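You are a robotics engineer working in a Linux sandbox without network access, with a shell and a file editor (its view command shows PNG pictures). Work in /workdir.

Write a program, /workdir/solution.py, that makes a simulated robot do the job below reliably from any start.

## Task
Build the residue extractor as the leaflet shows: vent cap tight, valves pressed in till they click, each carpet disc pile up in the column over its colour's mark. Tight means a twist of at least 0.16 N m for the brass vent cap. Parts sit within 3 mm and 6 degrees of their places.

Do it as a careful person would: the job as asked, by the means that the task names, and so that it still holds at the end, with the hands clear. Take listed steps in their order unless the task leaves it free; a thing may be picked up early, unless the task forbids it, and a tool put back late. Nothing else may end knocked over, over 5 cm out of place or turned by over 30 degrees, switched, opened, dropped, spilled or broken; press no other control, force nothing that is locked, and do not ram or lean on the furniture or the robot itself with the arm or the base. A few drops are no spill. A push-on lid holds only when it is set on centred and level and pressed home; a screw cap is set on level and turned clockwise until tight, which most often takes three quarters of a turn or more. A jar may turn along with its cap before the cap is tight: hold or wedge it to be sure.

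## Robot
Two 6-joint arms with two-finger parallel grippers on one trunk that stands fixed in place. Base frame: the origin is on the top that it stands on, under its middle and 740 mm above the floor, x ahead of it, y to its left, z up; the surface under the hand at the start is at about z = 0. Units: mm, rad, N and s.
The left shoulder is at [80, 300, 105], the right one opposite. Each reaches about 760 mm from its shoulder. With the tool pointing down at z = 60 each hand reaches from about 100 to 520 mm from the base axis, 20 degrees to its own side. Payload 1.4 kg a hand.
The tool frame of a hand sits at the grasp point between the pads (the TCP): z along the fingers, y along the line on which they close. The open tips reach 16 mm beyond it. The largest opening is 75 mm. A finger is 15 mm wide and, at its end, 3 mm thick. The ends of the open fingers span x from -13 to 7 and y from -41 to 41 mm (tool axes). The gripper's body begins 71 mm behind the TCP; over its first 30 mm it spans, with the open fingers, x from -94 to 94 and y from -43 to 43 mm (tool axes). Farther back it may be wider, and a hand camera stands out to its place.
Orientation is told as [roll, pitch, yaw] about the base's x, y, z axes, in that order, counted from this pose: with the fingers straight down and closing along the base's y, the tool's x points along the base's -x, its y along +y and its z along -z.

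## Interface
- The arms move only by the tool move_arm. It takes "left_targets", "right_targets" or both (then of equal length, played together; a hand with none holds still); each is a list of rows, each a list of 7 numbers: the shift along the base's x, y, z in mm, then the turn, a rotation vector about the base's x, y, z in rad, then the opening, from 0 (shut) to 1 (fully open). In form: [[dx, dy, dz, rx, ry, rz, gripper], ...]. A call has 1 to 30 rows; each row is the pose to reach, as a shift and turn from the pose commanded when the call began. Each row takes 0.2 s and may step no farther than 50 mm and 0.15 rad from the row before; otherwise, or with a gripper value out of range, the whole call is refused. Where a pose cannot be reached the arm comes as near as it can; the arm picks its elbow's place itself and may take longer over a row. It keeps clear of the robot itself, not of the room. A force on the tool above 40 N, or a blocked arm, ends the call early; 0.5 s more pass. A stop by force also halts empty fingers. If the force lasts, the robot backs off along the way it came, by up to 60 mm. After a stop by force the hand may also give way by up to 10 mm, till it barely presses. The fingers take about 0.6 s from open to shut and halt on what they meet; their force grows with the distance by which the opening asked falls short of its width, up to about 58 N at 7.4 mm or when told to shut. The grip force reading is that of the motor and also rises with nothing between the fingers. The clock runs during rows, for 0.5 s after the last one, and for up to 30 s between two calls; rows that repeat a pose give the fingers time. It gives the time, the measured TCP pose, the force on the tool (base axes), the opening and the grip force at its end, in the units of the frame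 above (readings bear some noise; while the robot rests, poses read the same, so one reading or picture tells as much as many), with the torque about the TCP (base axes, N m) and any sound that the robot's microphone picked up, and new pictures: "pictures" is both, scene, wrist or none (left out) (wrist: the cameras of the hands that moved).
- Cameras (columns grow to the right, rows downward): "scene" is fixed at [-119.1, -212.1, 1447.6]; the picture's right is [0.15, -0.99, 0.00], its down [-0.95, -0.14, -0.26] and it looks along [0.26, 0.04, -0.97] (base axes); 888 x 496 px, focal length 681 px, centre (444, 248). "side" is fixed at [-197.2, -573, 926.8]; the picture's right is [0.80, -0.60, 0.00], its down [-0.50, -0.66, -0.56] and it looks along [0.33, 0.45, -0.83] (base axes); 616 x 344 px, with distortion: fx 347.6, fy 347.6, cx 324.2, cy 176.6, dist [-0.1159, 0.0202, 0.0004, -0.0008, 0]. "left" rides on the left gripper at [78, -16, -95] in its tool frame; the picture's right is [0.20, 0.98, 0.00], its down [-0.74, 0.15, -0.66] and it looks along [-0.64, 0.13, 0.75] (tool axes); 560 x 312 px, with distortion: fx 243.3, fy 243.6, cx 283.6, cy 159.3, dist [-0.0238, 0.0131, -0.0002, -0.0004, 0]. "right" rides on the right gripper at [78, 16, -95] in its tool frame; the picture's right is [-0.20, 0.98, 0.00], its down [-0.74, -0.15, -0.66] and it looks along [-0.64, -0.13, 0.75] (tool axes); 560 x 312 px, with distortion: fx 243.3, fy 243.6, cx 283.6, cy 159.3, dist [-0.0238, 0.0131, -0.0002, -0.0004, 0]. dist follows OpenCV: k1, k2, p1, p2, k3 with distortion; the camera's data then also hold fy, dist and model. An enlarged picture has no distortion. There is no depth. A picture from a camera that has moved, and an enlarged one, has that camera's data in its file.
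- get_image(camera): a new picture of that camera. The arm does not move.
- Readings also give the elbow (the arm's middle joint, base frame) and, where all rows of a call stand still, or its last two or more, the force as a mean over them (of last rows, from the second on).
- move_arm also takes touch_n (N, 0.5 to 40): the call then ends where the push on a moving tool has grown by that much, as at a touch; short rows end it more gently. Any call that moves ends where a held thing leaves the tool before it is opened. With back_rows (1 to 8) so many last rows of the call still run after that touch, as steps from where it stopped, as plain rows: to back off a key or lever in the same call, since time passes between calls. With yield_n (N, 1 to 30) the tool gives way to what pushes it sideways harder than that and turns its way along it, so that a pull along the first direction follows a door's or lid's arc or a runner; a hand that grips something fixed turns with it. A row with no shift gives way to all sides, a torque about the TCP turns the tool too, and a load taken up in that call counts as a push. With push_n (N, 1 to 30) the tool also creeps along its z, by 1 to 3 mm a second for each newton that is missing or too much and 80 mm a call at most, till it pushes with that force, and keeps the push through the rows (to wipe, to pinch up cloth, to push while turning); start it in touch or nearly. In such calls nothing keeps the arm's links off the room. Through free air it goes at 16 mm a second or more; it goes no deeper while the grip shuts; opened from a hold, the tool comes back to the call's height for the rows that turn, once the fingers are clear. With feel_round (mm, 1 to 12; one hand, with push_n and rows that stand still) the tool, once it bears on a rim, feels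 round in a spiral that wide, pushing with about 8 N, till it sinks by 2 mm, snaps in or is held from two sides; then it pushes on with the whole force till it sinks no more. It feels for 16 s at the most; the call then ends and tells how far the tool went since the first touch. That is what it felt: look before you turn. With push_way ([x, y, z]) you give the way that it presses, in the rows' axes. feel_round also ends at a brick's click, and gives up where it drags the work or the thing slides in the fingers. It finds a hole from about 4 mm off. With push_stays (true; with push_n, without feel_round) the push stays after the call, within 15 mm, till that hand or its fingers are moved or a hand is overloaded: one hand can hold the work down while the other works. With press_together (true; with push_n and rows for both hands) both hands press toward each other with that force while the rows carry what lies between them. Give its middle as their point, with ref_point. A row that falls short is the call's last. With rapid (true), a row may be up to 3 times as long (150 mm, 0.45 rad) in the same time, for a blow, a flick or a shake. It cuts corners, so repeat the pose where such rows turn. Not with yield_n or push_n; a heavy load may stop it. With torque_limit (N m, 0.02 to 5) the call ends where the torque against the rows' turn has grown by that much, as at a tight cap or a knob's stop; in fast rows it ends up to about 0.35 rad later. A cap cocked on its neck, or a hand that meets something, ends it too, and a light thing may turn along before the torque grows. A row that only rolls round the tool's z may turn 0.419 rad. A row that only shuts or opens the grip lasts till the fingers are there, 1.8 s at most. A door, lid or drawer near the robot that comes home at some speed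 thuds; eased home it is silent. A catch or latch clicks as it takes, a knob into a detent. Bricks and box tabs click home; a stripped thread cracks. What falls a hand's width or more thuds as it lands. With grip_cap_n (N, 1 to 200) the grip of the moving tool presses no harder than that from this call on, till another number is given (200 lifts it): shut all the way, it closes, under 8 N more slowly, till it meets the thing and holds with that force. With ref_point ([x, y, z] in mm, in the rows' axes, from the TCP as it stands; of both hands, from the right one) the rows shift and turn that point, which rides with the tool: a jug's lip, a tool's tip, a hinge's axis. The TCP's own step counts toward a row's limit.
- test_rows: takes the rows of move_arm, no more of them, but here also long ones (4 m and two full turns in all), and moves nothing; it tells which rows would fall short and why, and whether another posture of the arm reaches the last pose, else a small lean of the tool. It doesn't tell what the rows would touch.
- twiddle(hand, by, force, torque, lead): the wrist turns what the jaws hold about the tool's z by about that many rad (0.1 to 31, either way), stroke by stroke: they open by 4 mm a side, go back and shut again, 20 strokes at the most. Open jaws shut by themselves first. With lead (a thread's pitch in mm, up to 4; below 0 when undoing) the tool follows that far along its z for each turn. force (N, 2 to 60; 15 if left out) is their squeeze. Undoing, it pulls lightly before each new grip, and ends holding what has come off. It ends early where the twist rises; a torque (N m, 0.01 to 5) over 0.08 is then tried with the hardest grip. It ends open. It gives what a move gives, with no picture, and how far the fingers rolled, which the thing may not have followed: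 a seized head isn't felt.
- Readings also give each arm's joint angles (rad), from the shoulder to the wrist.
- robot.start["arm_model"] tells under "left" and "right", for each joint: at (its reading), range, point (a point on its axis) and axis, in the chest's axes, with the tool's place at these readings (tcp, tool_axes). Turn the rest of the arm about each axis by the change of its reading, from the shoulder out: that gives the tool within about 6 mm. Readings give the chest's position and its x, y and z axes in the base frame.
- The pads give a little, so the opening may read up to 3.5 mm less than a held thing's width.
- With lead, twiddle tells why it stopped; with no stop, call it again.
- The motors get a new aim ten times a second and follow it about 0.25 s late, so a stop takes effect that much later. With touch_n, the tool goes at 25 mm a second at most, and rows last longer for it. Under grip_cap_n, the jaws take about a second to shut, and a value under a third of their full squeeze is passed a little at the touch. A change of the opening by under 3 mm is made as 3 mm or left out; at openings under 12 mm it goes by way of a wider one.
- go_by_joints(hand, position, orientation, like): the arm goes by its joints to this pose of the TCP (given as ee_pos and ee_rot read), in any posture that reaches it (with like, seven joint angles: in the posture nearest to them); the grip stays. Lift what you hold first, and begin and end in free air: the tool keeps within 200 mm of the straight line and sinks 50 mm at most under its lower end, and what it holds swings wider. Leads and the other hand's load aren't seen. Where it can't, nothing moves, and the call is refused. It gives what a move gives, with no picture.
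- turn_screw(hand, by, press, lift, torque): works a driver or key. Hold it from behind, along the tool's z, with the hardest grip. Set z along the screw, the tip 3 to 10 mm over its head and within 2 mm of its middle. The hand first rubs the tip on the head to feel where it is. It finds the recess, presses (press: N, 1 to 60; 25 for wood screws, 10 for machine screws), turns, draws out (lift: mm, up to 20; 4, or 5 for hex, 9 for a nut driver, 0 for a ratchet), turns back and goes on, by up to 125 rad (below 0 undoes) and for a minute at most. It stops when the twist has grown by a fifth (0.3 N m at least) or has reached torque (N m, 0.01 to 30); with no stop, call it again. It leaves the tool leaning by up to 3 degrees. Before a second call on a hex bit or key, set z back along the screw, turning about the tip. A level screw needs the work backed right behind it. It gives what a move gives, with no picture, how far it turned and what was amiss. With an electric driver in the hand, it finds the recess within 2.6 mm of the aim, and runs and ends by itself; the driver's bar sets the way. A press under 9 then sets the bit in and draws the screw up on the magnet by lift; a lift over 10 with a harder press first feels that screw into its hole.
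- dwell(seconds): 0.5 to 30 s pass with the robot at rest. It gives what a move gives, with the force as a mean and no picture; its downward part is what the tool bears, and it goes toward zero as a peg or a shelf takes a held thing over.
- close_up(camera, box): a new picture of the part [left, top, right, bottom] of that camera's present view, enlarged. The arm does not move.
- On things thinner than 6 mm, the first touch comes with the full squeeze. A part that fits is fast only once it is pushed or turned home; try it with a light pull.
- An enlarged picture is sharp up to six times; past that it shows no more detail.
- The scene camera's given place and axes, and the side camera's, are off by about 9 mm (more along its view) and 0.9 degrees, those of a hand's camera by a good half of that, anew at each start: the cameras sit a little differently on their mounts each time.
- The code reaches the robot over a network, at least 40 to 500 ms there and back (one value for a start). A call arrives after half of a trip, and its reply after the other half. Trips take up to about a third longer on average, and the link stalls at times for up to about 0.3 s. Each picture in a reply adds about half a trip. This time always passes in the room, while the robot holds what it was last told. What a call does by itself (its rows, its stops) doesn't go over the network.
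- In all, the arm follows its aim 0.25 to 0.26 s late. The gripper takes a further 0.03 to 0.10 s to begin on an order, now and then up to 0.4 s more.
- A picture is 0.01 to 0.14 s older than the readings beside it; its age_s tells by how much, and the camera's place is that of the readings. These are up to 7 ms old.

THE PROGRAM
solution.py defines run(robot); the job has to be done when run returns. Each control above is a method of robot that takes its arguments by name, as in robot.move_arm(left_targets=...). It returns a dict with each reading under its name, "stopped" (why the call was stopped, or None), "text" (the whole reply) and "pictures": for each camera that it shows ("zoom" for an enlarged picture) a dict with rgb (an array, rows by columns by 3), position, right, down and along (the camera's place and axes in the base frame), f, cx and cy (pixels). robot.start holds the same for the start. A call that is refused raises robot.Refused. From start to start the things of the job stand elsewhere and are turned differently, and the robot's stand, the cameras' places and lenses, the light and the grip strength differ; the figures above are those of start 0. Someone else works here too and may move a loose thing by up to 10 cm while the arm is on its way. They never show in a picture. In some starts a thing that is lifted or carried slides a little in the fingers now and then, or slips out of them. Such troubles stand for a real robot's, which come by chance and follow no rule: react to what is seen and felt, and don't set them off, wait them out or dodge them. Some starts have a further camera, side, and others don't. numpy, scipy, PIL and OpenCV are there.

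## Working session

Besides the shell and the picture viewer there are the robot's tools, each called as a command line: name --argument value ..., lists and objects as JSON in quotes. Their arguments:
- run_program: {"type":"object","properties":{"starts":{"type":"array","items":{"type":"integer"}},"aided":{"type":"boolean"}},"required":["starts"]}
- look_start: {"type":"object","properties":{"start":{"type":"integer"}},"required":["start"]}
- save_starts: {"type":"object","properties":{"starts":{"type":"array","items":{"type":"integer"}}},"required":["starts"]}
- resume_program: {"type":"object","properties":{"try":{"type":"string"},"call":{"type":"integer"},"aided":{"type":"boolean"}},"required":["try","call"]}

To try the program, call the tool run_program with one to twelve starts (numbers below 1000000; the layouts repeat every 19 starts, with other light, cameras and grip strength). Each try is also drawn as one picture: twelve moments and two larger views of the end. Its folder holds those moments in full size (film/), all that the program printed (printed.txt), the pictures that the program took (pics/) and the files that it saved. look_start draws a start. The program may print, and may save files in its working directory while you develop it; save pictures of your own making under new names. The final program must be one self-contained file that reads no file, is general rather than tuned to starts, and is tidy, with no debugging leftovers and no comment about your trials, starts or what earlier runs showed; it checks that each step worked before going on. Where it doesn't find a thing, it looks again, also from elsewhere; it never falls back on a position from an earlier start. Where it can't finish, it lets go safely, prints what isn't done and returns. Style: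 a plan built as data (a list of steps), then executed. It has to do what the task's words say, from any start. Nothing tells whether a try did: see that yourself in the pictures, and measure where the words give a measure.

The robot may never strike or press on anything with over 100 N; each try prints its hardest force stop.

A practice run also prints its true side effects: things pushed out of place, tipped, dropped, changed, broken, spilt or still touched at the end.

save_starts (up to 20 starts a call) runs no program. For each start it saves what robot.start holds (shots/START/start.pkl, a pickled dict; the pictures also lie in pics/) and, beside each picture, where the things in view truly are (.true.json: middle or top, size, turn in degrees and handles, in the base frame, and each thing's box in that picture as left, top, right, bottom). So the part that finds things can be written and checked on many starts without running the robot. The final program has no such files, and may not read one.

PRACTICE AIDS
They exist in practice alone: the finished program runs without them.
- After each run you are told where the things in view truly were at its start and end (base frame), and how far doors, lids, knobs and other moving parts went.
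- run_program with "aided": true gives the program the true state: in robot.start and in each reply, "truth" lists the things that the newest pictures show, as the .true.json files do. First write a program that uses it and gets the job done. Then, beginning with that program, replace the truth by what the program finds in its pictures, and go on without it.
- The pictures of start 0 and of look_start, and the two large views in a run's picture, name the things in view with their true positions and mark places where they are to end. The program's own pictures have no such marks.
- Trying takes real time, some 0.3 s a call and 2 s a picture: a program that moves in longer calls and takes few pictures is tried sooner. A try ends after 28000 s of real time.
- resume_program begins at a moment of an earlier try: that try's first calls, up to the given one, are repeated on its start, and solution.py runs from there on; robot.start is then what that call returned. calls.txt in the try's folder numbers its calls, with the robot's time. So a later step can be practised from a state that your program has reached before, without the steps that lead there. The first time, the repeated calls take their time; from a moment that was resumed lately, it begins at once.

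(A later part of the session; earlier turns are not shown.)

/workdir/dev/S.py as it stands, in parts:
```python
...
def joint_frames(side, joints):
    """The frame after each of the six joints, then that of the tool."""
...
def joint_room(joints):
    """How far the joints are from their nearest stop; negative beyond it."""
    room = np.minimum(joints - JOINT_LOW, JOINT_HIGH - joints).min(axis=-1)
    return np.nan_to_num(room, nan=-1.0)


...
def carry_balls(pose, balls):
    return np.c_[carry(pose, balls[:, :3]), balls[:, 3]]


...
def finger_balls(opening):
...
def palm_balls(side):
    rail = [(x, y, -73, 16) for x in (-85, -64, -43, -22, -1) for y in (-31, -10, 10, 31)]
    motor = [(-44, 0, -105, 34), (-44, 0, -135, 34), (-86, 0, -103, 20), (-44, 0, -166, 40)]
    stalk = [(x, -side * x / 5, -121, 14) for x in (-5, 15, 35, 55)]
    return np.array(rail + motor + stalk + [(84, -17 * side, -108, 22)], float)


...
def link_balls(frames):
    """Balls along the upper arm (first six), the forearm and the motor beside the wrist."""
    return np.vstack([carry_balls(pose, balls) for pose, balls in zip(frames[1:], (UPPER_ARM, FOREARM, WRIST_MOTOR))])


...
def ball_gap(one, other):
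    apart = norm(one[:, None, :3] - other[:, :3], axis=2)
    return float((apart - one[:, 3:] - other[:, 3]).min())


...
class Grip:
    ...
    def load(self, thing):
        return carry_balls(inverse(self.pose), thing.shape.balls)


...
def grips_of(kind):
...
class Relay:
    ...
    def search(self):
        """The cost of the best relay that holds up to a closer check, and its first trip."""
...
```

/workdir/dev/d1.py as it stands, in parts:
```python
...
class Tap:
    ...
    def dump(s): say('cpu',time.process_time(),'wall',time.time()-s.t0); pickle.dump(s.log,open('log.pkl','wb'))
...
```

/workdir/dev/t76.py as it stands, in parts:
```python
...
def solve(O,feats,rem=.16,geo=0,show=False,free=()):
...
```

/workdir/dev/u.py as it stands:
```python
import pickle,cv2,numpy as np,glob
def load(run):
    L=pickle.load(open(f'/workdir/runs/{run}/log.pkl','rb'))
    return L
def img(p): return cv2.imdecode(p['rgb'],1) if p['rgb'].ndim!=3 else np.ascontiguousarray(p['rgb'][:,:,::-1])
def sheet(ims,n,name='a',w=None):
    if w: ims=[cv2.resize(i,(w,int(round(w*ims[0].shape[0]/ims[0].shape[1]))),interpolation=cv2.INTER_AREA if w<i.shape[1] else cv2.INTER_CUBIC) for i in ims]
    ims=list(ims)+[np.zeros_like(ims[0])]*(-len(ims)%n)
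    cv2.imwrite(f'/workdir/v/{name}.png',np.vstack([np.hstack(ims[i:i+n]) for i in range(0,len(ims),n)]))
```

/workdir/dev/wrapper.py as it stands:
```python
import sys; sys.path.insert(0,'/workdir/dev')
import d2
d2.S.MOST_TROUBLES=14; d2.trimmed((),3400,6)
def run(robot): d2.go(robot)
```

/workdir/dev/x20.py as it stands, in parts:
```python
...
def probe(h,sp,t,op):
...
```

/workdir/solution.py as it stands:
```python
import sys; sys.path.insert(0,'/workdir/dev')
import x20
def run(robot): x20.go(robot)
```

run_program --starts '[0,1,2,3,4,5,6,7]'

```text
start 0: the program ran to its end; ended at 91 s after 705 calls; force stops 0; side effects: none; picture: runs/031_start0/film.png
truly, at the start (base frame, mm): orange vial rack middle [435.0, -8.0, 31.0], turned -83.0 degrees; white extractor lid middle [452.0, -270.0, 21.0], turned -80.0 degrees; collecting vial middle [157.0, -217.0, 28.0], turned -144.0 degrees; filter column middle [489.0, 264.0, 34.0], turned -159.0 degrees; blue carpet disc middle [206.0, -507.0, 7.0], turned -50.0 degrees; collecting vial middle [134.0, -425.0, 28.0], turned 143.0 degrees; filter column middle [402.0, 263.0, 34.0], turned 126.0 degrees; yellow carpet disc middle [401.0, -402.0, 10.0], turned -180.0 degrees; collecting vial middle [139.0, -99.0, 28.0], turned 180.0 degrees; filter column middle [222.0, 36.0, 34.0], turned -166.0 degrees; red carpet disc middle [454.0, -411.0, 7.0], turned -65.0 degrees; collecting vial middle [244.0, -337.0, 28.0], turned -111.0 degrees; filter column middle [95.0, 114.0, 34.0], turned 6.0 degrees; green carpet disc middle [420.0, -458.0, 7.0], turned 37.0 degrees; teal flow valve middle [179.0, -35.0, 10.0], turned -144.0 degrees; teal flow valve middle [318.0, 69.0, 10.0],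 turned -85.0 degrees
truly, at the end (base frame, mm): orange vial rack middle [435.0, -8.0, 31.0], turned -83.0 degrees; white extractor lid middle [452.0, -270.0, 21.0], turned -80.0 degrees; collecting vial middle [157.0, -217.0, 28.0], turned -144.0 degrees; filter column middle [489.0, 264.0, 34.0], turned -159.0 degrees; blue carpet disc middle [206.0, -507.0, 7.0], turned -50.0 degrees; collecting vial middle [134.0, -425.0, 28.0], turned 143.0 degrees; filter column middle [402.0, 263.0, 34.0], turned 126.0 degrees; yellow carpet disc middle [401.0, -402.0, 10.0], turned -180.0 degrees; collecting vial middle [139.0, -99.0, 28.0], turned 180.0 degrees; filter column middle [222.0, 36.0, 34.0], turned -166.0 degrees; red carpet disc middle [454.0, -411.0, 7.0], turned -65.0 degrees; collecting vial middle [244.0, -337.0, 28.0], turned -111.0 degrees; filter column middle [95.0, 114.0, 34.0], turned 6.0 degrees; green carpet disc middle [420.0, -458.0, 7.0], turned 37.0 degrees; teal flow valve middle [179.0, -35.0, 10.0], turned -144.0 degrees; teal flow valve middle [318.0, 69.0, 10.0], turned -85.0 degrees
696 probes

start 1: the program ran to its end; ended at 115 s after 649 calls; force stops 0; side effects: none; picture: runs/031_start1/film.png
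truly, at the start (base frame, mm): orange vial rack middle [410.0, 114.0, 31.0], turned 180.0 degrees; white extractor lid middle [419.0, -110.0, 21.0], turned 100.0 degrees; collecting vial middle [130.0, -394.0, 28.0], turned 101.0 degrees; filter column middle [158.0, 196.0, 34.0], turned 11.0 degrees; blue carpet disc middle [448.0, -434.0, 7.0], turned 69.0 degrees; collecting vial middle [170.0, -91.0, 28.0], turned 49.0 degrees; filter column middle [379.0, 254.0, 42.0], turned 3.0 degrees; yellow carpet disc middle [134.0, -163.0, 7.0], turned -53.0 degrees; collecting vial middle [287.0, -278.0, 28.0], turned 35.0 degrees; filter column middle [290.0, 343.0, 34.0], turned 121.0 degrees; red carpet disc middle [143.0, -348.0, 7.0], turned -48.0 degrees; collecting vial middle [456.0, -343.0, 28.0], turned 161.0 degrees; filter column middle [432.0, 38.0, 34.0], turned 137.0 degrees; green carpet disc middle [433.0, -243.0, 7.0], turned -98.0 degrees; teal flow valve middle [149.0, 14.0, 10.0], turned 5.0 degrees; teal flow valve middle [161.0, 267.0, 10.0], turned 85.0 degrees
truly, at the end (base frame, mm): orange vial rack middle [410.0, 114.0, 31.0], turned 180.0 degrees; white extractor lid middle [419.0, -110.0, 21.0], turned 100.0 degrees; collecting vial middle [130.0, -394.0, 28.0], turned 101.0 degrees; filter column middle [158.0, 196.0, 34.0], turned 11.0 degrees; blue carpet disc middle [448.0, -434.0, 7.0], turned 69.0 degrees; collecting vial middle [170.0, -91.0, 28.0], turned 49.0 degrees; filter column middle [379.0, 254.0, 42.0], turned 3.0 degrees; yellow carpet disc middle [134.0, -163.0, 7.0], turned -53.0 degrees; collecting vial middle [287.0, -278.0, 28.0], turned 35.0 degrees; filter column middle [290.0, 343.0, 34.0], turned 121.0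 degrees; red carpet disc middle [143.0, -348.0, 7.0], turned -48.0 degrees; collecting vial middle [456.0, -343.0, 28.0], turned 161.0 degrees; filter column middle [432.0, 38.0, 34.0], turned 137.0 degrees; green carpet disc middle [433.0, -243.0, 7.0], turned -98.0 degrees; teal flow valve middle [149.0, 14.0, 10.0], turned 5.0 degrees; teal flow valve middle [161.0, 267.0, 10.0], turned 85.0 degrees
640 probes

start 2: the program ran to its end; ended at 101 s after 692 calls; force stops 0; side effects: none; picture: runs/031_start2/film.png
truly, at the start (base frame, mm): orange vial rack middle [410.0, -238.0, 31.0], turned 82.0 degrees; white extractor lid middle [237.0, -538.0, 21.0], turned 179.0 degrees; collecting vial middle [188.0, -310.0, 28.0], turned -87.0 degrees; filter column middle [139.0, -23.0, 34.0], turned 78.0 degrees; blue carpet disc middle [186.0, -720.0, 7.0], turned 176.0 degrees; collecting vial middle [122.0, -234.0, 28.0], turned 43.0 degrees; filter column middle [140.0, -133.0, 34.0], turned -167.0 degrees; yellow carpet disc middle [362.0, -465.0, 7.0], turned 147.0 degrees; collecting vial middle [98.0, -640.0, 28.0], turned -83.0 degrees; filter column middle [315.0, 72.0, 34.0], turned -168.0 degrees; red carpet disc middle [487.0, -557.0, 7.0], turned -175.0 degrees; collecting vial middle [276.0, -683.0, 28.0], turned -32.0 degrees; filter column middle [479.0, 22.0, 34.0], turned -60.0 degrees; green carpet disc middle [446.0, -417.0, 7.0], turned 75.0 degrees; teal flow valve middle [199.0, -72.0, 11.0], turned -90.0 degrees; teal flow valve middle [110.0, 41.0, 10.0], turned 119.0 degrees
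truly, at the end (base frame, mm): orange vial rack middle [410.0, -238.0, 31.0], turned 82.0 degrees; white extractor lid middle [237.0, -538.0, 21.0], turned 179.0 degrees; collecting vial middle [188.0, -310.0, 28.0], turned -87.0 degrees; filter column middle [139.0, -23.0, 34.0], turned 78.0 degrees; blue carpet disc middle [186.0, -720.0, 7.0], turned 176.0 degrees; collecting vial middle [122.0, -234.0, 28.0], turned 43.0 degrees; filter column middle [140.0, -133.0, 34.0], turned -167.0 degrees; yellow carpet disc middle [362.0, -465.0, 7.0], turned 147.0 degrees; collecting vial middle [98.0, -640.0, 28.0], turned -83.0 degrees; filter column middle [315.0, 72.0, 34.0], turned -168.0 degrees; red carpet disc middle [487.0, -557.0, 7.0], turned -175.0 degrees; collecting vial middle [276.0, -683.0, 28.0], turned -32.0 degrees; filter column middle [479.0, 22.0, 34.0], turned -60.0 degrees; green carpet disc middle [446.0, -417.0, 7.0], turned 75.0 degrees; teal flow valve middle [199.0, -72.0, 11.0], turned -90.0 degrees; teal flow valve middle [110.0, 41.0, 10.0], turned 119.0 degrees
683 probes

start 3: the program ran to its end; ended at 170 s after 597 calls; force stops 0; side effects: none; picture: runs/031_start3/film.png
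truly, at the start (base frame, mm): orange vial rack middle [378.0, -32.0, 31.0], turned -90.0 degrees; white extractor lid middle [425.0, -286.0, 21.0], turned -97.0 degrees; collecting vial middle [508.0, -495.0, 28.0], turned -108.0 degrees; filter column middle [230.0, 280.0, 34.0], turned -66.0 degrees; blue carpet disc middle [410.0, -442.0, 7.0], turned 85.0 degrees; collecting vial middle [121.0, -144.0, 28.0], turned -136.0 degrees; filter column middle [450.0, 74.0, 34.0], turned -19.0 degrees; yellow carpet disc middle [161.0, -423.0, 7.0], turned 132.0 degrees; collecting vial middle [503.0, -447.0, 28.0], turned 130.0 degrees; filter column middle [87.0, -2.0, 34.0], turned 123.0 degrees; red carpet disc middle [147.0, -471.0, 7.0], turned -155.0 degrees; collecting vial middle [444.0, -122.0, 28.0], turned 71.0 degrees; filter column middle [212.0, 118.0, 42.0], turned 98.0 degrees; green carpet disc middle [202.0, -393.0, 7.0], turned 66.0 degrees; teal flow valve middle [308.0, 259.0, 10.0], turned 128.0 degrees; teal flow valve middle [134.0, 201.0, 10.0], turned -168.0 degrees
truly, at the end (base frame, mm): orange vial rack middle [378.0, -32.0, 31.0], turned -90.0 degrees; white extractor lid middle [425.0, -286.0, 21.0], turned -97.0 degrees; collecting vial middle [508.0, -495.0, 28.0], turned -108.0 degrees; filter column middle [230.0, 280.0, 34.0], turned -66.0 degrees; blue carpet disc middle [410.0, -442.0, 7.0], turned 85.0 degrees; collecting vial middle [121.0, -144.0, 28.0], turned -136.0 degrees; filter column middle [450.0, 74.0, 34.0], turned -19.0 degrees; yellow carpet disc middle [161.0, -423.0, 7.0], turned 132.0 degrees; collecting vial middle [503.0, -447.0, 28.0], turned 130.0 degrees; filter column middle [87.0, -2.0, 34.0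], turned 123.0 degrees; red carpet disc middle [147.0, -471.0, 7.0], turned -155.0 degrees; collecting vial middle [444.0, -122.0, 28.0], turned 71.0 degrees; filter column middle [212.0, 118.0, 42.0], turned 98.0 degrees; green carpet disc middle [202.0, -393.0, 7.0], turned 66.0 degrees; teal flow valve middle [308.0, 259.0, 10.0], turned 128.0 degrees; teal flow valve middle [134.0, 201.0, 10.0], turned -168.0 degrees
588 probes

start 4: the program ran to its end; ended at 75 s after 664 calls; force stops 0; side effects: none; picture: runs/031_start4/film.png
truly, at the start (base frame, mm): orange vial rack middle [390.0, -235.0, 31.0], turned 91.0 degrees; white extractor lid middle [444.0, -455.0, 21.0], turned -88.0 degrees; collecting vial middle [433.0, -589.0, 28.0], turned 156.0 degrees; filter column middle [241.0, 100.0, 34.0], turned -69.0 degrees; blue carpet disc middle [440.0, -677.0, 7.0], turned -137.0 degrees; collecting vial middle [186.0, -192.0, 28.0], turned -115.0 degrees; filter column middle [439.0, 115.0, 34.0], turned -64.0 degrees; yellow carpet disc middle [143.0, -383.0, 7.0], turned 173.0 degrees; collecting vial middle [135.0, -487.0, 28.0], turned -156.0 degrees; filter column middle [93.0, -140.0, 11.0], turned 169.0 degrees; red carpet disc middle [235.0, -702.0, 7.0], turned -155.0 degrees; collecting vial middle [141.0, -293.0, 28.0], turned -168.0 degrees; filter column middle [176.0, 7.0, 11.0], turned -144.0 degrees; green carpet disc middle [374.0, -449.0, 7.0], turned 113.0 degrees; teal flow valve middle [457.0, -86.0, 10.0], turned -116.0 degrees; teal flow valve middle [135.0, -57.0, 10.0], turned 62.0 degrees
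truly, at the end (base frame, mm): orange vial rack middle [390.0, -235.0, 31.0], turned 91.0 degrees; white extractor lid middle [444.0, -455.0, 21.0], turned -88.0 degrees; collecting vial middle [433.0, -589.0, 28.0], turned 156.0 degrees; filter column middle [241.0, 100.0, 34.0], turned -69.0 degrees; blue carpet disc middle [440.0, -677.0, 7.0], turned -137.0 degrees; collecting vial middle [186.0, -192.0, 28.0], turned -115.0 degrees; filter column middle [439.0, 115.0, 34.0], turned -64.0 degrees; yellow carpet disc middle [143.0, -383.0, 7.0], turned 173.0 degrees; collecting vial middle [135.0, -487.0, 28.0], turned -156.0 degrees; filter column middle [93.0, -140.0, 11.0], turned 169.0 degrees; red carpet disc middle [235.0, -702.0, 7.0], turned -155.0 degrees; collecting vial middle [141.0, -293.0, 28.0], turned -168.0 degrees; filter column middle [176.0, 7.0, 11.0], turned -144.0 degrees; green carpet disc middle [374.0, -449.0, 7.0], turned 113.0 degrees; teal flow valve middle [457.0, -86.0, 10.0], turned -116.0 degrees; teal flow valve middle [135.0, -57.0, 10.0], turned 62.0 degrees
655 probes

start 5: the program ran to its end; ended at 202 s after 551 calls; force stops 0; side effects: none; picture: runs/031_start5/film.png
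truly, at the start (base frame, mm): orange vial rack middle [415.0, 59.0, 31.0], turned -97.0 degrees; white extractor lid middle [431.0, -175.0, 21.0], turned -90.0 degrees; collecting vial middle [146.0, 67.0, 28.0], turned 130.0 degrees; filter column middle [249.0, 389.0, 34.0], turned 35.0 degrees; blue carpet disc middle [131.0, -77.0, 7.0], turned -13.0 degrees; collecting vial middle [33.0, -111.0, 28.0], turned 158.0 degrees; filter column middle [524.0, 270.0, 34.0], turned -41.0 degrees; yellow carpet disc middle [383.0, -380.0, 7.0], turned 119.0 degrees; collecting vial middle [348.0, -218.0, 28.0], turned 95.0 degrees; filter column middle [343.0, 348.0, 34.0], turned -126.0 degrees; red carpet disc middle [335.0, -400.0, 7.0], turned 117.0 degrees; collecting vial middle [156.0, -168.0, 28.0], turned -28.0 degrees; filter column middle [149.0, 249.0, 34.0], turned -107.0 degrees; green carpet disc middle [361.0, -143.0, 7.0], turned -59.0 degrees; teal flow valve middle [310.0, 418.0, 10.0], turned 48.0 degrees; teal flow valve middle [483.0, 57.0, 10.0], turned -7.0 degrees
truly, at the end (base frame, mm): orange vial rack middle [415.0, 59.0, 31.0], turned -97.0 degrees; white extractor lid middle [431.0, -175.0, 21.0], turned -90.0 degrees; collecting vial middle [146.0, 67.0, 28.0], turned 130.0 degrees; filter column middle [249.0, 389.0, 34.0], turned 35.0 degrees; blue carpet disc middle [131.0, -77.0, 7.0], turned -13.0 degrees; collecting vial middle [33.0, -111.0, 28.0], turned 158.0 degrees; filter column middle [524.0, 270.0, 34.0], turned -41.0 degrees; yellow carpet disc middle [383.0, -380.0, 7.0], turned 119.0 degrees; collecting vial middle [348.0, -218.0, 28.0], turned 95.0 degrees; filter column middle [343.0, 348.0, 34.0], turned -126.0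 degrees; red carpet disc middle [335.0, -400.0, 7.0], turned 117.0 degrees; collecting vial middle [156.0, -168.0, 28.0], turned -28.0 degrees; filter column middle [149.0, 249.0, 34.0], turned -107.0 degrees; green carpet disc middle [361.0, -143.0, 7.0], turned -59.0 degrees; teal flow valve middle [310.0, 418.0, 10.0], turned 48.0 degrees; teal flow valve middle [483.0, 57.0, 10.0], turned -7.0 degrees
542 probes

start 6: the program ran to its end; ended at 122 s after 645 calls; force stops 0; side effects: none; picture: runs/031_start6/film.png
truly, at the start (base frame, mm): orange vial rack middle [441.0, 31.0, 31.0], turned -89.0 degrees; white extractor lid middle [435.0, -205.0, 21.0], turned -90.0 degrees; collecting vial middle [462.0, -440.0, 28.0], turned 56.0 degrees; filter column middle [230.0, 265.0, 34.0], turned 102.0 degrees; blue carpet disc middle [269.0, -347.0, 7.0], turned 78.0 degrees; collecting vial middle [244.0, -289.0, 28.0], turned 169.0 degrees; filter column middle [211.0, 146.0, 42.0], turned 37.0 degrees; yellow carpet disc middle [179.0, -428.0, 7.0], turned 100.0 degrees; collecting vial middle [309.0, -269.0, 28.0], turned -101.0 degrees; filter column middle [375.0, -28.0, 34.0], turned 25.0 degrees; red carpet disc middle [156.0, -363.0, 7.0], turned -30.0 degrees; collecting vial middle [428.0, -351.0, 28.0], turned 2.0 degrees; filter column middle [145.0, 126.0, 42.0], turned -72.0 degrees; green carpet disc middle [175.0, -144.0, 7.0], turned -128.0 degrees; teal flow valve middle [485.0, 200.0, 10.0], turned 170.0 degrees; teal flow valve middle [130.0, -110.0, 10.0], turned 75.0 degrees
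truly, at the end (base frame, mm): orange vial rack middle [441.0, 31.0, 31.0], turned -89.0 degrees; white extractor lid middle [435.0, -205.0, 21.0], turned -90.0 degrees; collecting vial middle [462.0, -440.0, 28.0], turned 56.0 degrees; filter column middle [230.0, 265.0, 34.0], turned 102.0 degrees; blue carpet disc middle [269.0, -347.0, 7.0], turned 78.0 degrees; collecting vial middle [244.0, -289.0, 28.0], turned 169.0 degrees; filter column middle [211.0, 146.0, 42.0], turned 37.0 degrees; yellow carpet disc middle [179.0, -428.0, 7.0], turned 100.0 degrees; collecting vial middle [309.0, -269.0, 28.0], turned -101.0 degrees; filter column middle [375.0, -28.0, 34.0], turned 25.0 degrees; red carpet disc middle [156.0, -363.0, 7.0], turned -30.0 degrees; collecting vial middle [428.0, -351.0, 28.0], turned 2.0 degrees; filter column middle [145.0, 126.0, 42.0], turned -72.0 degrees; green carpet disc middle [175.0, -144.0, 7.0], turned -128.0 degrees; teal flow valve middle [485.0, 200.0, 10.0], turned 170.0 degrees; teal flow valve middle [130.0, -110.0, 10.0], turned 75.0 degrees
636 probes

start 7: the program ran to its end; ended at 190 s after 578 calls; force stops 0; side effects: none; picture: runs/031_start7/film.png
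truly, at the start (base frame, mm): orange vial rack middle [446.0, 66.0, 31.0], turned -86.0 degrees; white extractor lid middle [421.0, -144.0, 21.0], turned -71.0 degrees; collecting vial middle [133.0, -193.0, 28.0], turned -26.0 degrees; filter column middle [466.0, 276.0, 34.0], turned -139.0 degrees; blue carpet disc middle [283.0, -282.0, 7.0], turned 171.0 degrees; collecting vial middle [184.0, -95.0, 28.0], turned 171.0 degrees; filter column middle [370.0, 344.0, 34.0], turned -167.0 degrees; yellow carpet disc middle [313.0, -424.0, 7.0], turned 170.0 degrees; collecting vial middle [465.0, -342.0, 28.0], turned -37.0 degrees; filter column middle [155.0, 352.0, 34.0], turned 23.0 degrees; red carpet disc middle [224.0, -366.0, 11.0], turned -107.0 degrees; collecting vial middle [466.0, -406.0, 28.0], turned -50.0 degrees; filter column middle [210.0, 374.0, 34.0], turned 157.0 degrees; green carpet disc middle [180.0, -190.0, 7.0], turned 35.0 degrees; teal flow valve middle [573.0, 314.0, 10.0], turned 105.0 degrees; teal flow valve middle [149.0, 164.0, 10.0], turned -176.0 degrees
truly, at the end (base frame, mm): orange vial rack middle [446.0, 66.0, 31.0], turned -86.0 degrees; white extractor lid middle [421.0, -144.0, 21.0], turned -71.0 degrees; collecting vial middle [133.0, -193.0, 28.0], turned -26.0 degrees; filter column middle [466.0, 276.0, 34.0], turned -139.0 degrees; blue carpet disc middle [283.0, -282.0, 7.0], turned 171.0 degrees; collecting vial middle [184.0, -95.0, 28.0], turned 171.0 degrees; filter column middle [370.0, 344.0, 34.0], turned -167.0 degrees; yellow carpet disc middle [313.0, -424.0, 7.0], turned 170.0 degrees; collecting vial middle [465.0, -342.0, 28.0], turned -37.0 degrees; filter column middle [155.0, 352.0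, 34.0], turned 23.0 degrees; red carpet disc middle [224.0, -366.0, 11.0], turned -107.0 degrees; collecting vial middle [466.0, -406.0, 28.0], turned -50.0 degrees; filter column middle [210.0, 374.0, 34.0], turned 157.0 degrees; green carpet disc middle [180.0, -190.0, 7.0], turned 35.0 degrees; teal flow valve middle [573.0, 314.0, 10.0], turned 105.0 degrees; teal flow valve middle [149.0, 164.0, 10.0], turned -176.0 degrees
569 probes
```

```bash
cd /workdir/dev; cp wrapper.py ../solution.py; cat > t115.py <<'E'
from d1 import *
import re,collections
def loadall():
    out=[]
    for f in sorted(glob.glob('/workdir/runs/031_*/probe.pkl')):
        for r in pickle.load(open(f,'rb')):
            w=re.search(r'\(row (\d+): ([^;]*); short by ([\d.]+) mm and ([\d.]+)',r['text'])
            r['k']=int(w[1])-1-r['lead'] if w else len(r['Q']); r['why']=w[2] if w else ('ok' if 'every' in r['text'] else r['text'][:40]); r['short']=float(w[3]) if w else 0
            out.append(r)
    return out
if __name__=='__main__':
    D=loadall(); print(collections.Counter((r['why'],'lead' if r['k']<=0 else '') for r in D))
    for case in range(4):
      for side in (-1,1):
        R=[r for r in D if r['case']==case and r['side']==side]; k=('vial','disc','valve','valve')[case]; G=grips_of(k)
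        m=[(-r['ss'][r['k']-1],r) for r in R if r['k']>0]
        print('case',case,side,len(R),'reached',sum(x>=0 for x,_ in m),'with 6',sum(x>=6 for x,_ in m))
        for x,r in sorted(m,key=lambda x:(-x[0],-joint_room(x[1]['Q'][min(16,len(x[1]['Q'])-1)])))[:5]:
            g=G[r['idx'][0]]; print('   ',x,r['why'][-12:],round(math.degrees(g.lean)),g.point[2],r['t'][:3,2].round(1),r['Q'][min(16,len(r['Q'])-1)])
E
python t115.py
```

```text
Counter({("the arm would meet the robot's body", ''): 3658, ('ok', ''): 495, ("the arm would meet the robot's body", 'lead'): 289, ('the arm would meet the other arm', ''): 267, ('joint 6 at its end (1 is at the shoulder)', 'lead'): 126, ('the arm would meet the other arm', 'lead'): 111, ('joint 4 at its end (1 is at the shoulder)', 'lead'): 48, ('joint 4, 6 at its end (1 is at the shoulder)', 'lead'): 15})
case 0 -1 607 reached 46 with 6 26
    15 ok 40 45 [-0.6  0.2 -0.8] [-0.15  0.17  2.29  1.37 -0.07  0.08]
    15 ok 40 50 [-0.6  0.2 -0.8] [-0.15  0.15  2.3   1.38 -0.07  0.08]
    15 ok 40 50 [-0.6  0.2 -0.8] [-0.15  0.16  2.29  1.39 -0.07  0.08]
    15 ok 48 45 [-0.7  0.2 -0.7] [-0.16  0.31  2.27  1.4  -0.08  0.07]
    15 ok 48 45 [-0.7  0.2 -0.7] [-0.16  0.32  2.25  1.41 -0.07  0.07]
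case 0 1 90 reached 2 with 6 0
    3 robot's body 64 50 [-0.6 -0.6 -0.4] [-1.24  0.9   1.1   0.41  0.94  0.73]
    0 robot's body 64 50 [-0.6 -0.6 -0.4] [-1.24  0.91  1.1   0.4   0.94  0.73]
    -12 he other arm 56 30 [-0.4 -0.7 -0.6] [-1.3   0.82  1.29  0.23  0.63  0.51]
    -12 he other arm 64 50 [-0.5 -0.8 -0.4] [-1.28  0.74  1.44  0.01  0.72  0.43]
    -15 he other arm 56 45 [-0.4 -0.7 -0.6] [-1.3   0.8   1.26  0.28  0.63  0.51]
case 1 -1 587 reached 41 with 6 20
    15 ok 36 11.5 [-0.5  0.3 -0.8] [-0.68  0.26  2.27  1.24  0.09 -0.13]
    15 ok 36 11.5 [-0.4  0.4 -0.8] [-0.83  0.27  2.25  1.25  0.03 -0.04]
    12 robot's body 24 7 [-0.4 -0.1 -0.9] [-0.28 -0.08  2.5   1.08  0.21 -0.5 ]
    9 robot's body 24 7 [-0.4 -0.1 -0.9] [-0.28 -0.08  2.51  1.07  0.21 -0.51]
    9 robot's body 24 10 [-0.4 -0.1 -0.9] [-0.28 -0.09  2.5   1.09  0.21 -0.51]
case 1 1 1 reached 0 with 6 0
    -60 he other arm 52 11.5 [-0.  -0.8 -0.6] [-1.46  1.14  0.71  0.39  0.09  0.07]
case 2 -1 125 reached 13 with 6 5
    9 robot's body 120 15 [-0.4  0.3 -0.9] [ 0.11 -0.01  2.51  1.07 -0.3   0.58]
    6 robot's body 120 23 [-0.4  0.3 -0.9] [ 0.12 -0.04  2.52  1.08 -0.31  0.6 ]
    6 robot's body 120 23 [-0.3  0.4 -0.8] [-0.05 -0.12  2.61  1.02 -0.45  0.34]
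    6 robot's body 112 23 [-0.4 -0.  -0.9] [ 0.35 -0.01  2.45  1.15 -0.14  0.91]
    6 robot's body 120 23 [-0.5  0.1 -0.8] [ 0.26  0.1   2.42  1.16 -0.2   0.82]
case 2 1 18 reached 0 with 6 0
    -3 robot's body 88 23 [-0.1 -0.2 -1. ] [-1.33  0.98  0.82  1.13  0.16 -0.8 ]
    -6 robot's body 88 27 [-0.1 -0.2 -1. ] [-1.33  0.96  0.85  1.11  0.16 -0.81]
    -9 robot's body 80 23 [ 0.  -0.3 -1. ] [-1.36  0.83  1.08  0.92  0.04 -0.85]
    -12 robot's body 80 27 [ 0.  -0.3 -1. ] [-1.37  0.82  1.11  0.9   0.04 -0.85]
    -15 robot's body 72 23 [ 0.1 -0.4 -0.9] [-1.4   0.72  1.28  0.74 -0.08 -0.88]
case 3 -1 31 reached 3 with 6 3
    15 ok 96 27 [-0.3  0.  -1. ] [ 1.49 -0.12  2.37  0.86 -0.28 -0.25]
    15 ok 96 23 [-0.3  0.  -1. ] [ 1.48 -0.14  2.39  0.87 -0.28 -0.25]
    9 robot's body 96 23 [-0.   0.1 -1. ] [ 1.71 -0.2   2.41  0.83 -0.   -0.05]
    -3 robot's body 96 23 [-0.   0.1 -1. ] [ 1.71 -0.2   2.43  0.82 -0.   -0.05]
    -15 robot's body 104 27 [-0.3  0.2 -0.9] [ 1.45 -0.27  2.48  0.77 -0.31 -0.24]
case 3 1 22 reached 2 with 6 0
    0 robot's body 80 27 [-0.2 -0.2 -0.9] [-1.51  0.56  1.53  0.83  0.23 -0.17]
    0 robot's body 80 23 [-0.2 -0.2 -0.9] [-1.51  0.57  1.51  0.84  0.23 -0.17]
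    -3 he other arm 88 27 [-0.2 -0.1 -1. ] [-1.51  0.7   1.3   1.06  0.25 -0.13]
    -3 he other arm 88 23 [-0.2 -0.1 -1. ] [-1.51  0.72  1.27  1.07  0.25 -0.13]
    -12 he other arm 96 27 [-0.3  0.  -1. ] [-1.5   0.87  1.03  1.31  0.27 -0.09]
```

```bash
cd /workdir/dev; cat > t116.py <<'E'
from t115 import *
D=[r for r in loadall() if r['side']==-1 and r['k']>0 and "body" in r['why']]
rows=[]
for r in D:
    k=r['k']; f=1-min(r['short']/(r['ss'][k-1]-r['ss'][k]),1); q=r['Q'][k-1]*(1-f)+r['Q'][k]*f
    F=joint_frames(-1,q); L=link_balls(F); P=carry_balls(F[-1],palm_balls(-1))
    mov={'fing':carry_balls(F[-1],finger_balls(round(r['op']))),'rail':P[:20],'motor':P[20:24],'cam':P[24:],'wm':L[12:],'fore':L[6:12]}
    sta={'base':KEEP_OUT[7:14],'tfoot':KEEP_OUT[14:23],'trunk':KEEP_OUT[23:],'upper':L[:6]}
    g={(a,b):ball_gap(mov[a],sta[b]) for a in mov for b in sta if not(a in('fore','wm') and b=='upper')}
    p=min(g,key=g.get); rows.append((p,g[p],r['short']))
print(np.percentile([x[2] for x in rows],[5,25,50,75,95]))
for p in sorted({x[0] for x in rows}):
    v=[x[1] for x in rows if x[0]==p]; print(p,len(v),np.percentile(v,[2,10,50,90,98]).round(0))
E
python t116.py
```

```text
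[3.   4.   5.   6.   9.15]
('cam', 'base') 71 [-19. -12.  -4.   5.  10.]
('cam', 'tfoot') 16 [-18. -16. -11.  -5.   1.]
('cam', 'trunk') 67 [-19. -15. -11.  -0.  10.]
('cam', 'upper') 905 [-12.  -9.  -4.   6.  14.]
('fing', 'base') 530 [-3.  2. 13. 24. 29.]
('fing', 'tfoot') 165 [-7. -4.  8. 19. 28.]
('fing', 'trunk') 44 [-13. -10.   3.  11.  20.]
('fing', 'upper') 162 [-0.  1. 10. 18. 20.]
('motor', 'tfoot') 1 [-8. -8. -8. -8. -8.]
('motor', 'trunk') 5 [-14. -13. -12. -10.  -9.]
('motor', 'upper') 21 [-11.  -9.  -0.  13.  19.]
('rail', 'base') 191 [-2.  4. 20. 27. 31.]
('rail', 'tfoot') 55 [-12.  -9.   9.  20.  25.]
('rail', 'trunk') 103 [-18. -10.   6.  21.  28.]
('rail', 'upper') 1029 [-6.  5. 16. 20. 21.]
('wm', 'tfoot') 1 [-7. -7. -7. -7. -7.]
('wm', 'trunk') 72 [-13. -11.  -5.  11.  23.]
```

```bash
cd /workdir/dev; cat > t117.py <<'E'
from t115 import *
from scipy.optimize import least_squares
import sys
ALL=[r for r in loadall() if r['side']==-1 and r['k']>0 and ("body" in r['why'] or r['why']=='ok')]
Qs=np.array([(r['Q'][r['k']-1]+r['Q'][r['k']])/2 if r['why']!='ok' else r['Q'][-1] for r in ALL]); OP=np.array([r['op'] for r in ALL]); B=np.array([r['why']!='ok' for r in ALL])
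W=np.array([1 if r['why']=='ok' else 3/(r['ss'][r['k']-1]-r['ss'][r['k']]) for r in ALL])
FR=np.array([joint_frames(-1,q) for q in Qs])
def place(fr,p):  # fr index or None
    return np.broadcast_to(p,(len(Qs),3)) if fr is None else np.einsum('nij,nj->ni',FR[:,fr,:3,:3],np.broadcast_to(p,(len(Qs),3)))+FR[:,fr,:3,3]
def segd(a,b,c,d):
    u,v,w=b-a,d-c,a-c; A=(u*u).sum(1)+1e-6; Bv=(u*v).sum(1); C=(v*v).sum(1)+1e-6; Dd=(u*w).sum(1); E=(v*w).sum(1)
    s=np.clip((Bv*E-C*Dd)/(A*C-Bv*Bv+1e-6),0,1); t=np.clip((Bv*s+E)/C,0,1); s=np.clip((Bv*t-Dd)/A,0,1)
    return norm(w+u*s[:,None]-v*t[:,None],axis=1)
M={'fing':(6,[-5,3,8,-35,12,-45,14]),'rail':(6,[-80,0,-85,-5,0,-85,42]),'motor':(6,[-44,0,-100,-44,0,-166,40]),'cam':(6,[10,3,-115,80,16,-105,18]),'wm':(3,[-65,0,45,-65,0,80,28]),'fore':(2,[-60,0,30,-60,0,245,34])}
Sx={'base':(None,[60,-372,36,60,-228,36,46]),'tfoot':(None,[0,0,15,0,0,40,58]),'trunk':(None,[5,0,60,-150,0,470,32]),'upper':(1,[-4,0,60,-4,0,264,40]),'turret':(0,[20,-10,0,20,10,0,48])}
def segs(name,fr,p):
    if name.startswith('fing'): return [(place(fr,(p[:3]+np.outer(OP/2,[0,1,0]))*[1,s,1]),place(fr,(p[3:6]+np.outer(OP/2,[0,1,0]))*[1,s,1]),p[6]) for s in(1,-1)]
    return [(place(fr,p[:3]),place(fr,p[3:6]),p[6])]
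class Fit_:
    def __init__(s,M,Sx): s.M,s.S=M,Sx; s.names=list(M)+list(Sx); s.x0=np.array([v[1] for v in [*M.values(),*Sx.values()]],float); s.fr=[v[0] for v in [*M.values(),*Sx.values()]]; s.pairs=[(i,j) for i in range(len(M)) for j in range(len(M),len(s.names)) if not(s.fr[i]<6 and s.fr[j] is not None and (s.fr[i]<3))]
    def pair(s,sg,i,j): return np.min([segd(a,b,c,d)-r-R for a,b,r in sg[i] for c,d,R in sg[j]],0)
    def table(s,x): sg=[segs(n,f,p) for n,f,p in zip(s.names,s.fr,x)]; return sg,np.array([s.pair(sg,i,j) for i,j in s.pairs])
    def out(s,T): m=T.min(0); g=m-s.tau*np.log(np.exp(-(T-m)/s.tau).sum(0)); return np.where(B,g,np.minimum(g,0))*W
    def res(s,x): x=x.reshape(-1,7); return np.r_[s.out(s.table(x)[1]),(x-s.x0).ravel()*s.reg]
    def jac(s,x):
        x=x.reshape(-1,7); sg,T=s.table(x); r0=s.out(T); J=[]
        for k in range(len(x)):
            idx=[n for n,(i,j) in enumerate(s.pairs) if k in(i,j) and (T[n]-T.min(0)<8).any()]
            for e in range(7):
                p=x[k].copy(); p[e]+=.05; g=list(sg); g[k]=segs(s.names[k],s.fr[k],p); U=T.copy()
                for n in idx: U[n]=s.pair(g,*s.pairs[n])
                J.append((s.out(U)-r0)/.05)
        return np.vstack([np.array(J).T,np.eye(x.size)*s.reg])
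    def run(s,stages=((2,.1,4,15),(.3,.03,1.5,30))):
        x=s.x0.ravel()
        for s.tau,s.reg,fs,n in stages: x=least_squares(s.res,x,s.jac,loss='soft_l1',f_scale=fs,max_nfev=n).x
        s.x=x.reshape(-1,7); T=s.table(s.x)[1]; g=T.min(0); a=T.argmin(0); s.g=g; s.a=a
        print('resid',np.percentile(g[B],[1,5,25,50,75,95,99]).round(1),'ok viol',np.percentile(g[~B],[0,1,5]).round(1))
        for n,p in zip(s.names,s.x): print(n,p.round(1).tolist())
        for n,(i,j) in enumerate(s.pairs):
            v=g[B&(a==n)]
            if len(v)>3: print('   ',s.names[i],s.names[j],len(v),np.percentile(v,[2,16,84,98]).round(1))
        return s
if __name__=='__main__':
    f=Fit_(M,Sx).run(); pickle.dump(f.x,open('/tmp/fit1.pkl','wb'))
E
time python t117.py
```

```text
resid [-11.7  -5.9  -2.    0.1   2.2   6.3  11.4] ok viol [-15.5 -11.8  -5.3]
fing [4.6, 22.4, 11.3, 0.2, -6.6, -36.5, 14.5]
rail [-11.0, 40.2, -54.4, -12.7, -41.4, -56.0, 37.9]
motor [-74.2, 49.0, -60.4, -70.4, -47.4, -61.1, 29.5]
cam [11.9, 7.8, -90.6, 88.3, 17.6, -112.1, 24.4]
wm [-134.3, -3.3, 31.2, -89.4, 36.0, 99.8, 6.2]
fore [-60.0, -0.0, 30.0, -60.0, 0.0, 245.0, 34.0]
base [62.3, -372.7, 42.3, 63.8, -225.0, 43.4, 26.7]
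tfoot [37.3, 14.6, 36.3, 29.9, -25.0, 38.6, 6.8]
trunk [12.0, 0.4, 75.3, -200.8, -6.6, 447.1, 12.7]
upper [-3.1, -5.6, 22.7, -45.8, 1.9, 256.9, 38.0]
turret [14.5, 13.5, -5.0, 26.3, 2.4, -8.0, 28.9]
    fing base 285 [-15.8  -5.5   4.1  14.7]
    fing tfoot 50 [-11.7  -3.3   5.2  13.5]
    fing turret 6 [-4.3 -1.7  1.   2.4]
    rail base 446 [-8.  -4.1  3.9  8.6]
    rail tfoot 67 [-7.4 -3.1  6.3 13.3]
    rail trunk 39 [-7.2 -2.2  5.5 10.6]
    rail upper 16 [-4.6 -2.6  7.6  9.1]
    rail turret 1033 [-6.3 -2.8  2.8  6.6]
    motor base 231 [-13.5  -5.2   3.7   9.6]
    motor tfoot 84 [-6.6 -3.3  3.8 15.5]
    motor trunk 157 [-8.  -3.2  5.6 10.4]
    motor upper 11 [-2.7 -0.8 10.5 12.2]
    motor turret 131 [-4.4 -2.2  4.2 10.1]
    cam base 58 [-16.8  -4.    3.2   6.2]
    cam tfoot 11 [-7.2 -6.3  2.4  7.7]
    cam trunk 57 [-8.2 -4.1  3.9  8.5]
    cam upper 545 [-4.6 -2.3  2.5  4.5]
    cam turret 159 [-5.2 -1.7  3.5  6. ]
    wm trunk 48 [-9.1 -5.   5.5 10.6]
real	0m15.049s
user	0m18.308s
sys	0m0.200s
```

```bash
cd /workdir/dev; cat > t118.py <<'E'
from t115 import *
from scipy.optimize import least_squares
import sys,copy
ALL=[r for r in loadall() if r['side']==-1 and r['k']>0 and ("body" in r['why'] or r['why']=='ok')]
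Qs=np.array([(r['Q'][r['k']-1]+r['Q'][r['k']])/2 if r['why']!='ok' else r['Q'][-1] for r in ALL]); OP=np.array([r['op'] for r in ALL]); B=np.array([r['why']!='ok' for r in ALL])
W=np.array([1 if r['why']=='ok' else 3/(r['ss'][r['k']-1]-r['ss'][r['k']]) for r in ALL]); N=len(Qs)
FR=np.array([joint_frames(-1,q)+[np.eye(4)] for q in Qs]); INV=np.linalg.inv(FR)
REL={(a,b):INV[:,b]@FR[:,a] for a in (2,3,4,6) for b in (0,1,7)}
# moving: [frame, finger?, x,y,z,r]; static: [frame, kind, 7 params] kind 0 capsule, 1 rounded box (centre, half sizes, radius)
def sdf(kind,p,X):
    if kind==0:
        a,b=p[:3],p[3:6]; u=b-a; t=np.clip((X-a)@u/(u@u+1e-9),0,1)[:,None]; v=X-a-t*u; d=norm(v,axis=1); n=v/(d[:,None]+1e-9)
        return d-p[6],n,np.c_[-n*(1-t),-n*t,-np.ones(len(X))]
    w=X-p[:3]; e=np.abs(w)-np.abs(p[3:6]); v=np.maximum(e,0); d=norm(v,axis=1); ins=d<1e-9
    n=np.where(ins[:,None],e==e.max(1,keepdims=True),v/(d[:,None]+1e-9)); d=np.where(ins,e.max(1),d)
    return d-p[6],n*np.sign(w),np.c_[-n*np.sign(w),-n*np.sign(p[3:6]),-np.ones(len(X))]
def evaluate(Mv,St,grad=True):
    best=np.full(N,1e9); J=np.zeros((N,4*len(Mv)+7*len(St))); who=np.zeros((N,2),int)
    for i,(fa,fin,p) in enumerate(Mv):
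        for s in ((1,-1) if fin else (1,)):
            P=(p[:3]+np.outer(OP/2*(fin==1),[0,1,0]))*[1,s,1]; X={}
            for j,(fb,kind,q) in enumerate(St):
                if fa<3 and fb<7: continue
                R=REL[fa,fb]
                if fb not in X: X[fb]=np.einsum('nij,nj->ni',R[:,:3,:3],P)+R[:,:3,3]
                d,n,g=sdf(kind,q,X[fb]); d=d-p[3]; m=d<best; best[m]=d[m]; who[m]=i,j
                if grad:
                    J[m]=0; J[m,4*i:4*i+3]=np.einsum('nij,ni->nj',R[m,:3,:3],n[m])*[1,s,1]; J[m,4*i+3]=-1; o=4*len(Mv)+7*j; J[m,o:o+7]=g[m]
    return best,J,who
def pack(Mv,St): return np.concatenate([m[2] for m in Mv]+[s[2] for s in St])
def unpack(Mv,St,x): return [(a,b,x[4*i:4*i+4].copy()) for i,(a,b,_) in enumerate(Mv)],[(a,b,x[4*len(Mv)+7*j:][:7].copy()) for j,(a,b,_) in enumerate(St)]
def loss(g,fs): r=np.where(B,g,np.minimum(g,0))*W; return r,np.sum(np.log1p((r/fs)**2))*fs**2
def fit(Mv,St,n=20,fs=3.):
    x=pack(Mv,St); lam=3.; g,J,who=evaluate(Mv,St); r,L=loss(g,fs)
    for it in range(n):
        w=W*(B|(g<0))/np.sqrt(1+(r/fs)**2); A=J*w[:,None]; dx=-np.linalg.solve(A.T@A+lam*np.eye(len(x)),A.T@(r*w/W))
        g2,J2,w2=evaluate(*unpack(Mv,St,x+dx)); r2,L2=loss(g2,fs)
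        if L2<L: x,g,J,r,L,who=x+dx,g2,J2,r2,L2,w2; lam=max(lam/3,.02)
        else: lam*=5
    return (*unpack(Mv,St,x),L,g,who)
def show(Mv,St,L,g,who):
    print('loss',round(L),'resid',np.percentile(g[B],[1,5,25,50,75,95,99]).round(1),'ok viol',np.percentile(g[~B],[0,1,5]).round(1))
    for i,m in enumerate(Mv): v=g[B&(who[:,0]==i)]; print('  M',m[:2],m[2].round(1).tolist(),len(v),v.std().round(1) if len(v) else '')
    for j,m in enumerate(St): v=g[B&(who[:,1]==j)]; print('  S',m[:2],m[2].round(1).tolist(),len(v),v.std().round(1) if len(v) else '')
A=lambda *a:np.array(a,float)
if __name__=='__main__':
    rng=np.random.default_rng(int(sys.argv[1]))
    Mv=[(6,1,A(0,5,5,14)),(6,1,A(-10,8,-25,20)),(6,2,A(-12,38,-56,36)),(6,2,A(-72,40,-62,30)),(6,0,A(30,8,-100,26)),(6,0,A(85,17,-110,25)),(6,0,A(-44,0,-130,40)),(3,0,A(-65,0,65,30)),(2,0,A(-60,0,240,34))]
    St=[(7,0,A(60,-372,40,60,-228,40,30)),(7,0,A(0,0,20,0,0,40,45)),(7,0,A(5,0,60,-150,0,470,22)),(1,0,A(-4,0,30,-30,0,257,36)),(0,0,A(20,-10,0,20,10,0,32))]
    if int(sys.argv[1])%2: St[0]=(7,1,A(60,-300,33,30,95,30,5))
    cur=fit(Mv,St,30,6); cur=fit(*cur[:2],20); show(*cur); t0=time.time()
    while time.time()-t0<float(sys.argv[2]):
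        Mv,St=list(cur[0]),list(cur[1]); u=rng.random(); dl=0
        if u<.45:
            i=rng.integers(len(Mv)); a,b,p=Mv[i]; Mv.append((a,rng.choice([b,0,1,2]) if a==6 else b,p+np.r_[rng.normal(0,16,3),-8*rng.random()]))
        elif u<.6:
            j=rng.integers(len(St)); a,b,p=St[j]; St.append((a,b,p+np.r_[rng.normal(0,14,6),-8*rng.random()]))
        elif u<.7:
            j=rng.integers(len(St)); a,b,p=St[j]
            St[j]=(a,1,np.r_[(p[:3]+p[3:6])/2,np.abs(p[:3]-p[3:6])/2+p[6]*.6,p[6]*.25]) if b==0 else (a,0,np.r_[p[:3]-p[3:6]*(p[3:6]==p[3:6].max())*.7,p[:3]+p[3:6]*(p[3:6]==p[3:6].max())*.7,p[6]+np.abs(p[3:6]).min()])
        elif u<.82: i=rng.integers(len(Mv)); a,b,p=Mv[i]; Mv[i]=(a,rng.choice([0,1,2]) if a==6 else b,p+np.r_[rng.normal(0,8,3),0]); 
        elif u<.94: Mv.pop(rng.integers(len(Mv)))
        else: St.pop(rng.integers(len(St)))
        new=fit(Mv,St,14)
        if new[2]+90*(len(Mv)+1.5*len(St))<cur[2]+90*(len(cur[0])+1.5*len(cur[1])): cur=new
    cur=fit(*cur[:2],40,2); show(*cur); pickle.dump(cur,open(f'/tmp/fit{sys.argv[1]}.pkl','wb'))
E
export OMP_NUM_THREADS=1 OPENBLAS_NUM_THREADS=1; python t118.py 10 200 > /tmp/o0 & python t118.py 11 200 > /tmp/o1; wait; cat /tmp/o0 | tail -n +16; echo; cat /tmp/o1 | tail -n +16
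```

```text
loss 5184 resid [-7.  -3.4 -1.1  0.1  1.4  4.1  6.8] ok viol [-14.4  -5.1  -1.4]
  M (6, 2) [-3.0, 52.6, -64.1, 20.3] 787 2.2
  M (6, np.int64(2)) [-52.2, 31.2, -61.7, 40.4] 400 4.3
  M (6, 0) [87.9, 28.1, -111.8, 14.5] 346 2.1
  M (6, np.int64(0)) [-103.4, 30.5, -129.3, 1.0] 8 1.8
  M (3, 0) [-86.6, 6.3, 100.0, 17.4] 14 2.2
  M (2, 0) [-63.2, -4.9, 246.6, 34.0] 0 
  M (6, np.int64(0)) [-38.0, 18.4, -53.3, 47.8] 83 2.9
  M (6, np.int64(1)) [-21.8, 6.9, -16.4, 14.5] 14 1.4
  M (6, np.int64(2)) [0.3, 37.3, -0.2, 15.6] 140 1.6
  M (3, 0) [-44.3, 0.5, 100.3, 27.3] 3 0.0
  M (3, 0) [-88.7, -14.1, 84.7, 16.3] 1 0.0
  M (6, np.int64(1)) [-85.0, 19.8, -66.1, 17.0] 42 4.5
  M (6, np.int64(0)) [-81.6, 51.2, -62.7, 22.0] 232 3.2
  M (6, np.int64(0)) [91.6, 13.7, -109.5, 16.2] 415 2.5
  M (6, np.int64(0)) [1.5, 56.6, -52.3, 13.3] 128 1.8
  M (6, np.int64(2)) [-0.8, 45.8, -35.2, 17.7] 411 1.6
  M (6, np.int64(2)) [6.1, 0.3, -15.4, 0.7] 0 
  M (6, np.int64(2)) [0.9, 36.0, 10.2, 14.7] 253 1.7
  M (3, 0) [-84.2, 60.8, 88.3, -6.1] 14 3.9
  M (6, np.int64(0)) [-29.0, 44.0, -66.6, 27.0] 71 1.6
  M (3, 0) [-109.9, 55.8, 102.6, -5.1] 18 1.8
  M (6, np.int64(2)) [73.0, 6.8, -108.0, 2.7] 58 1.7
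  S (7, 0) [29.0, 25.6, 41.9, 12.6, -38.4, 38.0, 8.0] 61 1.9
  S (7, 0) [11.3, 0.0, 80.7, -199.3, -1.5, 446.8, 14.6] 254 3.2
  S (1, 0) [5.4, -5.0, 31.0, -41.2, 4.7, 255.6, 33.3] 480 1.8
  S (0, 0) [3.0, 4.3, -41.8, 27.4, 2.1, -1.4, 32.3] 1336 2.2
  S (7, 0) [57.9, -371.3, 44.2, 64.6, -226.7, 43.4, 31.4] 592 3.3
  S (7, 0) [44.4, 1.1, 43.5, 33.7, -31.0, 43.4, 1.6] 141 2.4
  S (7, 0) [65.8, -371.8, 45.4, 56.9, -220.7, 40.9, 27.9] 439 3.1
  S (0, 0) [1.2, -18.9, 0.7, 3.0, 16.1, -2.8, 35.6] 73 1.6
  S (7, 1) [34.2, 14.2, 14.8, -32.8, 87.2, 3.4, -15.3] 62 1.5

loss 5759 resid [-5.9 -3.5 -1.2  0.1  1.5  4.   5.6] ok viol [-6.1 -3.7 -1.8]
  M (6, np.int64(2)) [-1.2, 32.9, 4.6, 24.6] 321 2.3
  M (6, 2) [-5.7, 47.7, -59.1, 30.8] 1140 2.4
  M (6, 2) [-82.2, 52.6, -61.0, 25.2] 339 3.2
  M (6, 0) [83.4, 17.5, -112.4, 29.3] 764 2.3
  M (6, 0) [-79.1, 7.1, -114.6, 31.9] 11 3.3
  M (3, 0) [-95.3, 58.6, 62.8, 5.5] 28 3.4
  M (2, 0) [-60.0, 0.0, 240.0, 34.0] 0 
  M (3, 0) [-69.9, 4.2, 77.8, 36.7] 14 1.7
  M (6, np.int64(2)) [72.4, 4.1, -110.9, 11.2] 32 1.6
  M (6, np.int64(2)) [-28.8, 39.1, -30.6, 27.6] 122 2.0
  M (6, np.int64(1)) [2.8, 16.5, -34.8, 17.1] 75 1.9
  M (6, np.int64(2)) [-106.9, 14.9, -65.6, 3.8] 25 1.8
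  M (6, np.int64(2)) [-45.6, 47.3, -65.5, 30.2] 238 2.2
  M (6, np.int64(1)) [-59.5, 43.4, -42.4, -1.8] 14 1.3
  M (6, np.int64(1)) [25.8, 61.0, -14.1, -9.2] 129 2.3
  M (6, np.int64(1)) [9.1, 61.2, 29.3, -10.8] 69 1.0
  M (6, np.int64(2)) [-52.0, 50.4, -42.2, 20.4] 85 1.9
  M (6, np.int64(2)) [-13.5, -2.8, -84.0, 20.0] 0 
  M (6, np.int64(0)) [-97.2, 66.1, -69.5, 9.4] 32 2.0
  S (7, 1) [60.0, -297.3, 42.3, 9.6, 89.8, 4.5, 7.9] 301 2.1
  S (7, 0) [18.5, -26.0, 36.4, 25.2, 17.4, 35.9, 10.8] 127 2.5
  S (7, 0) [15.9, 6.4, 85.6, -198.8, -62.5, 441.6, 3.2] 104 2.3
  S (1, 0) [5.9, -5.6, 32.7, -45.3, 12.9, 254.2, 28.1] 468 2.0
  S (0, 0) [30.5, 3.6, 3.2, 31.6, 1.1, -7.3, 22.6] 1286 2.2
  S (7, 0) [54.6, -384.9, 46.7, 69.7, -214.8, 41.4, 13.3] 159 2.7
  S (7, 0) [13.0, -12.3, 80.0, -161.3, 57.6, 474.5, 3.1] 164 2.7
  S (7, 1) [65.7, 32.7, 24.0, 7.8, 57.4, 15.7, -30.7] 32 2.5
  S (7, 1) [32.9, -8.1, 33.2, 40.5, 31.8, 42.2, -38.0] 89 2.2
  S (0, 0) [12.9, -25.0, 2.7, 11.1, 23.8, 0.7, 19.2] 79 1.8
  S (7, 1) [61.0, -298.3, 46.8, 20.7, 80.1, 6.4, 5.4] 629 2.8
```

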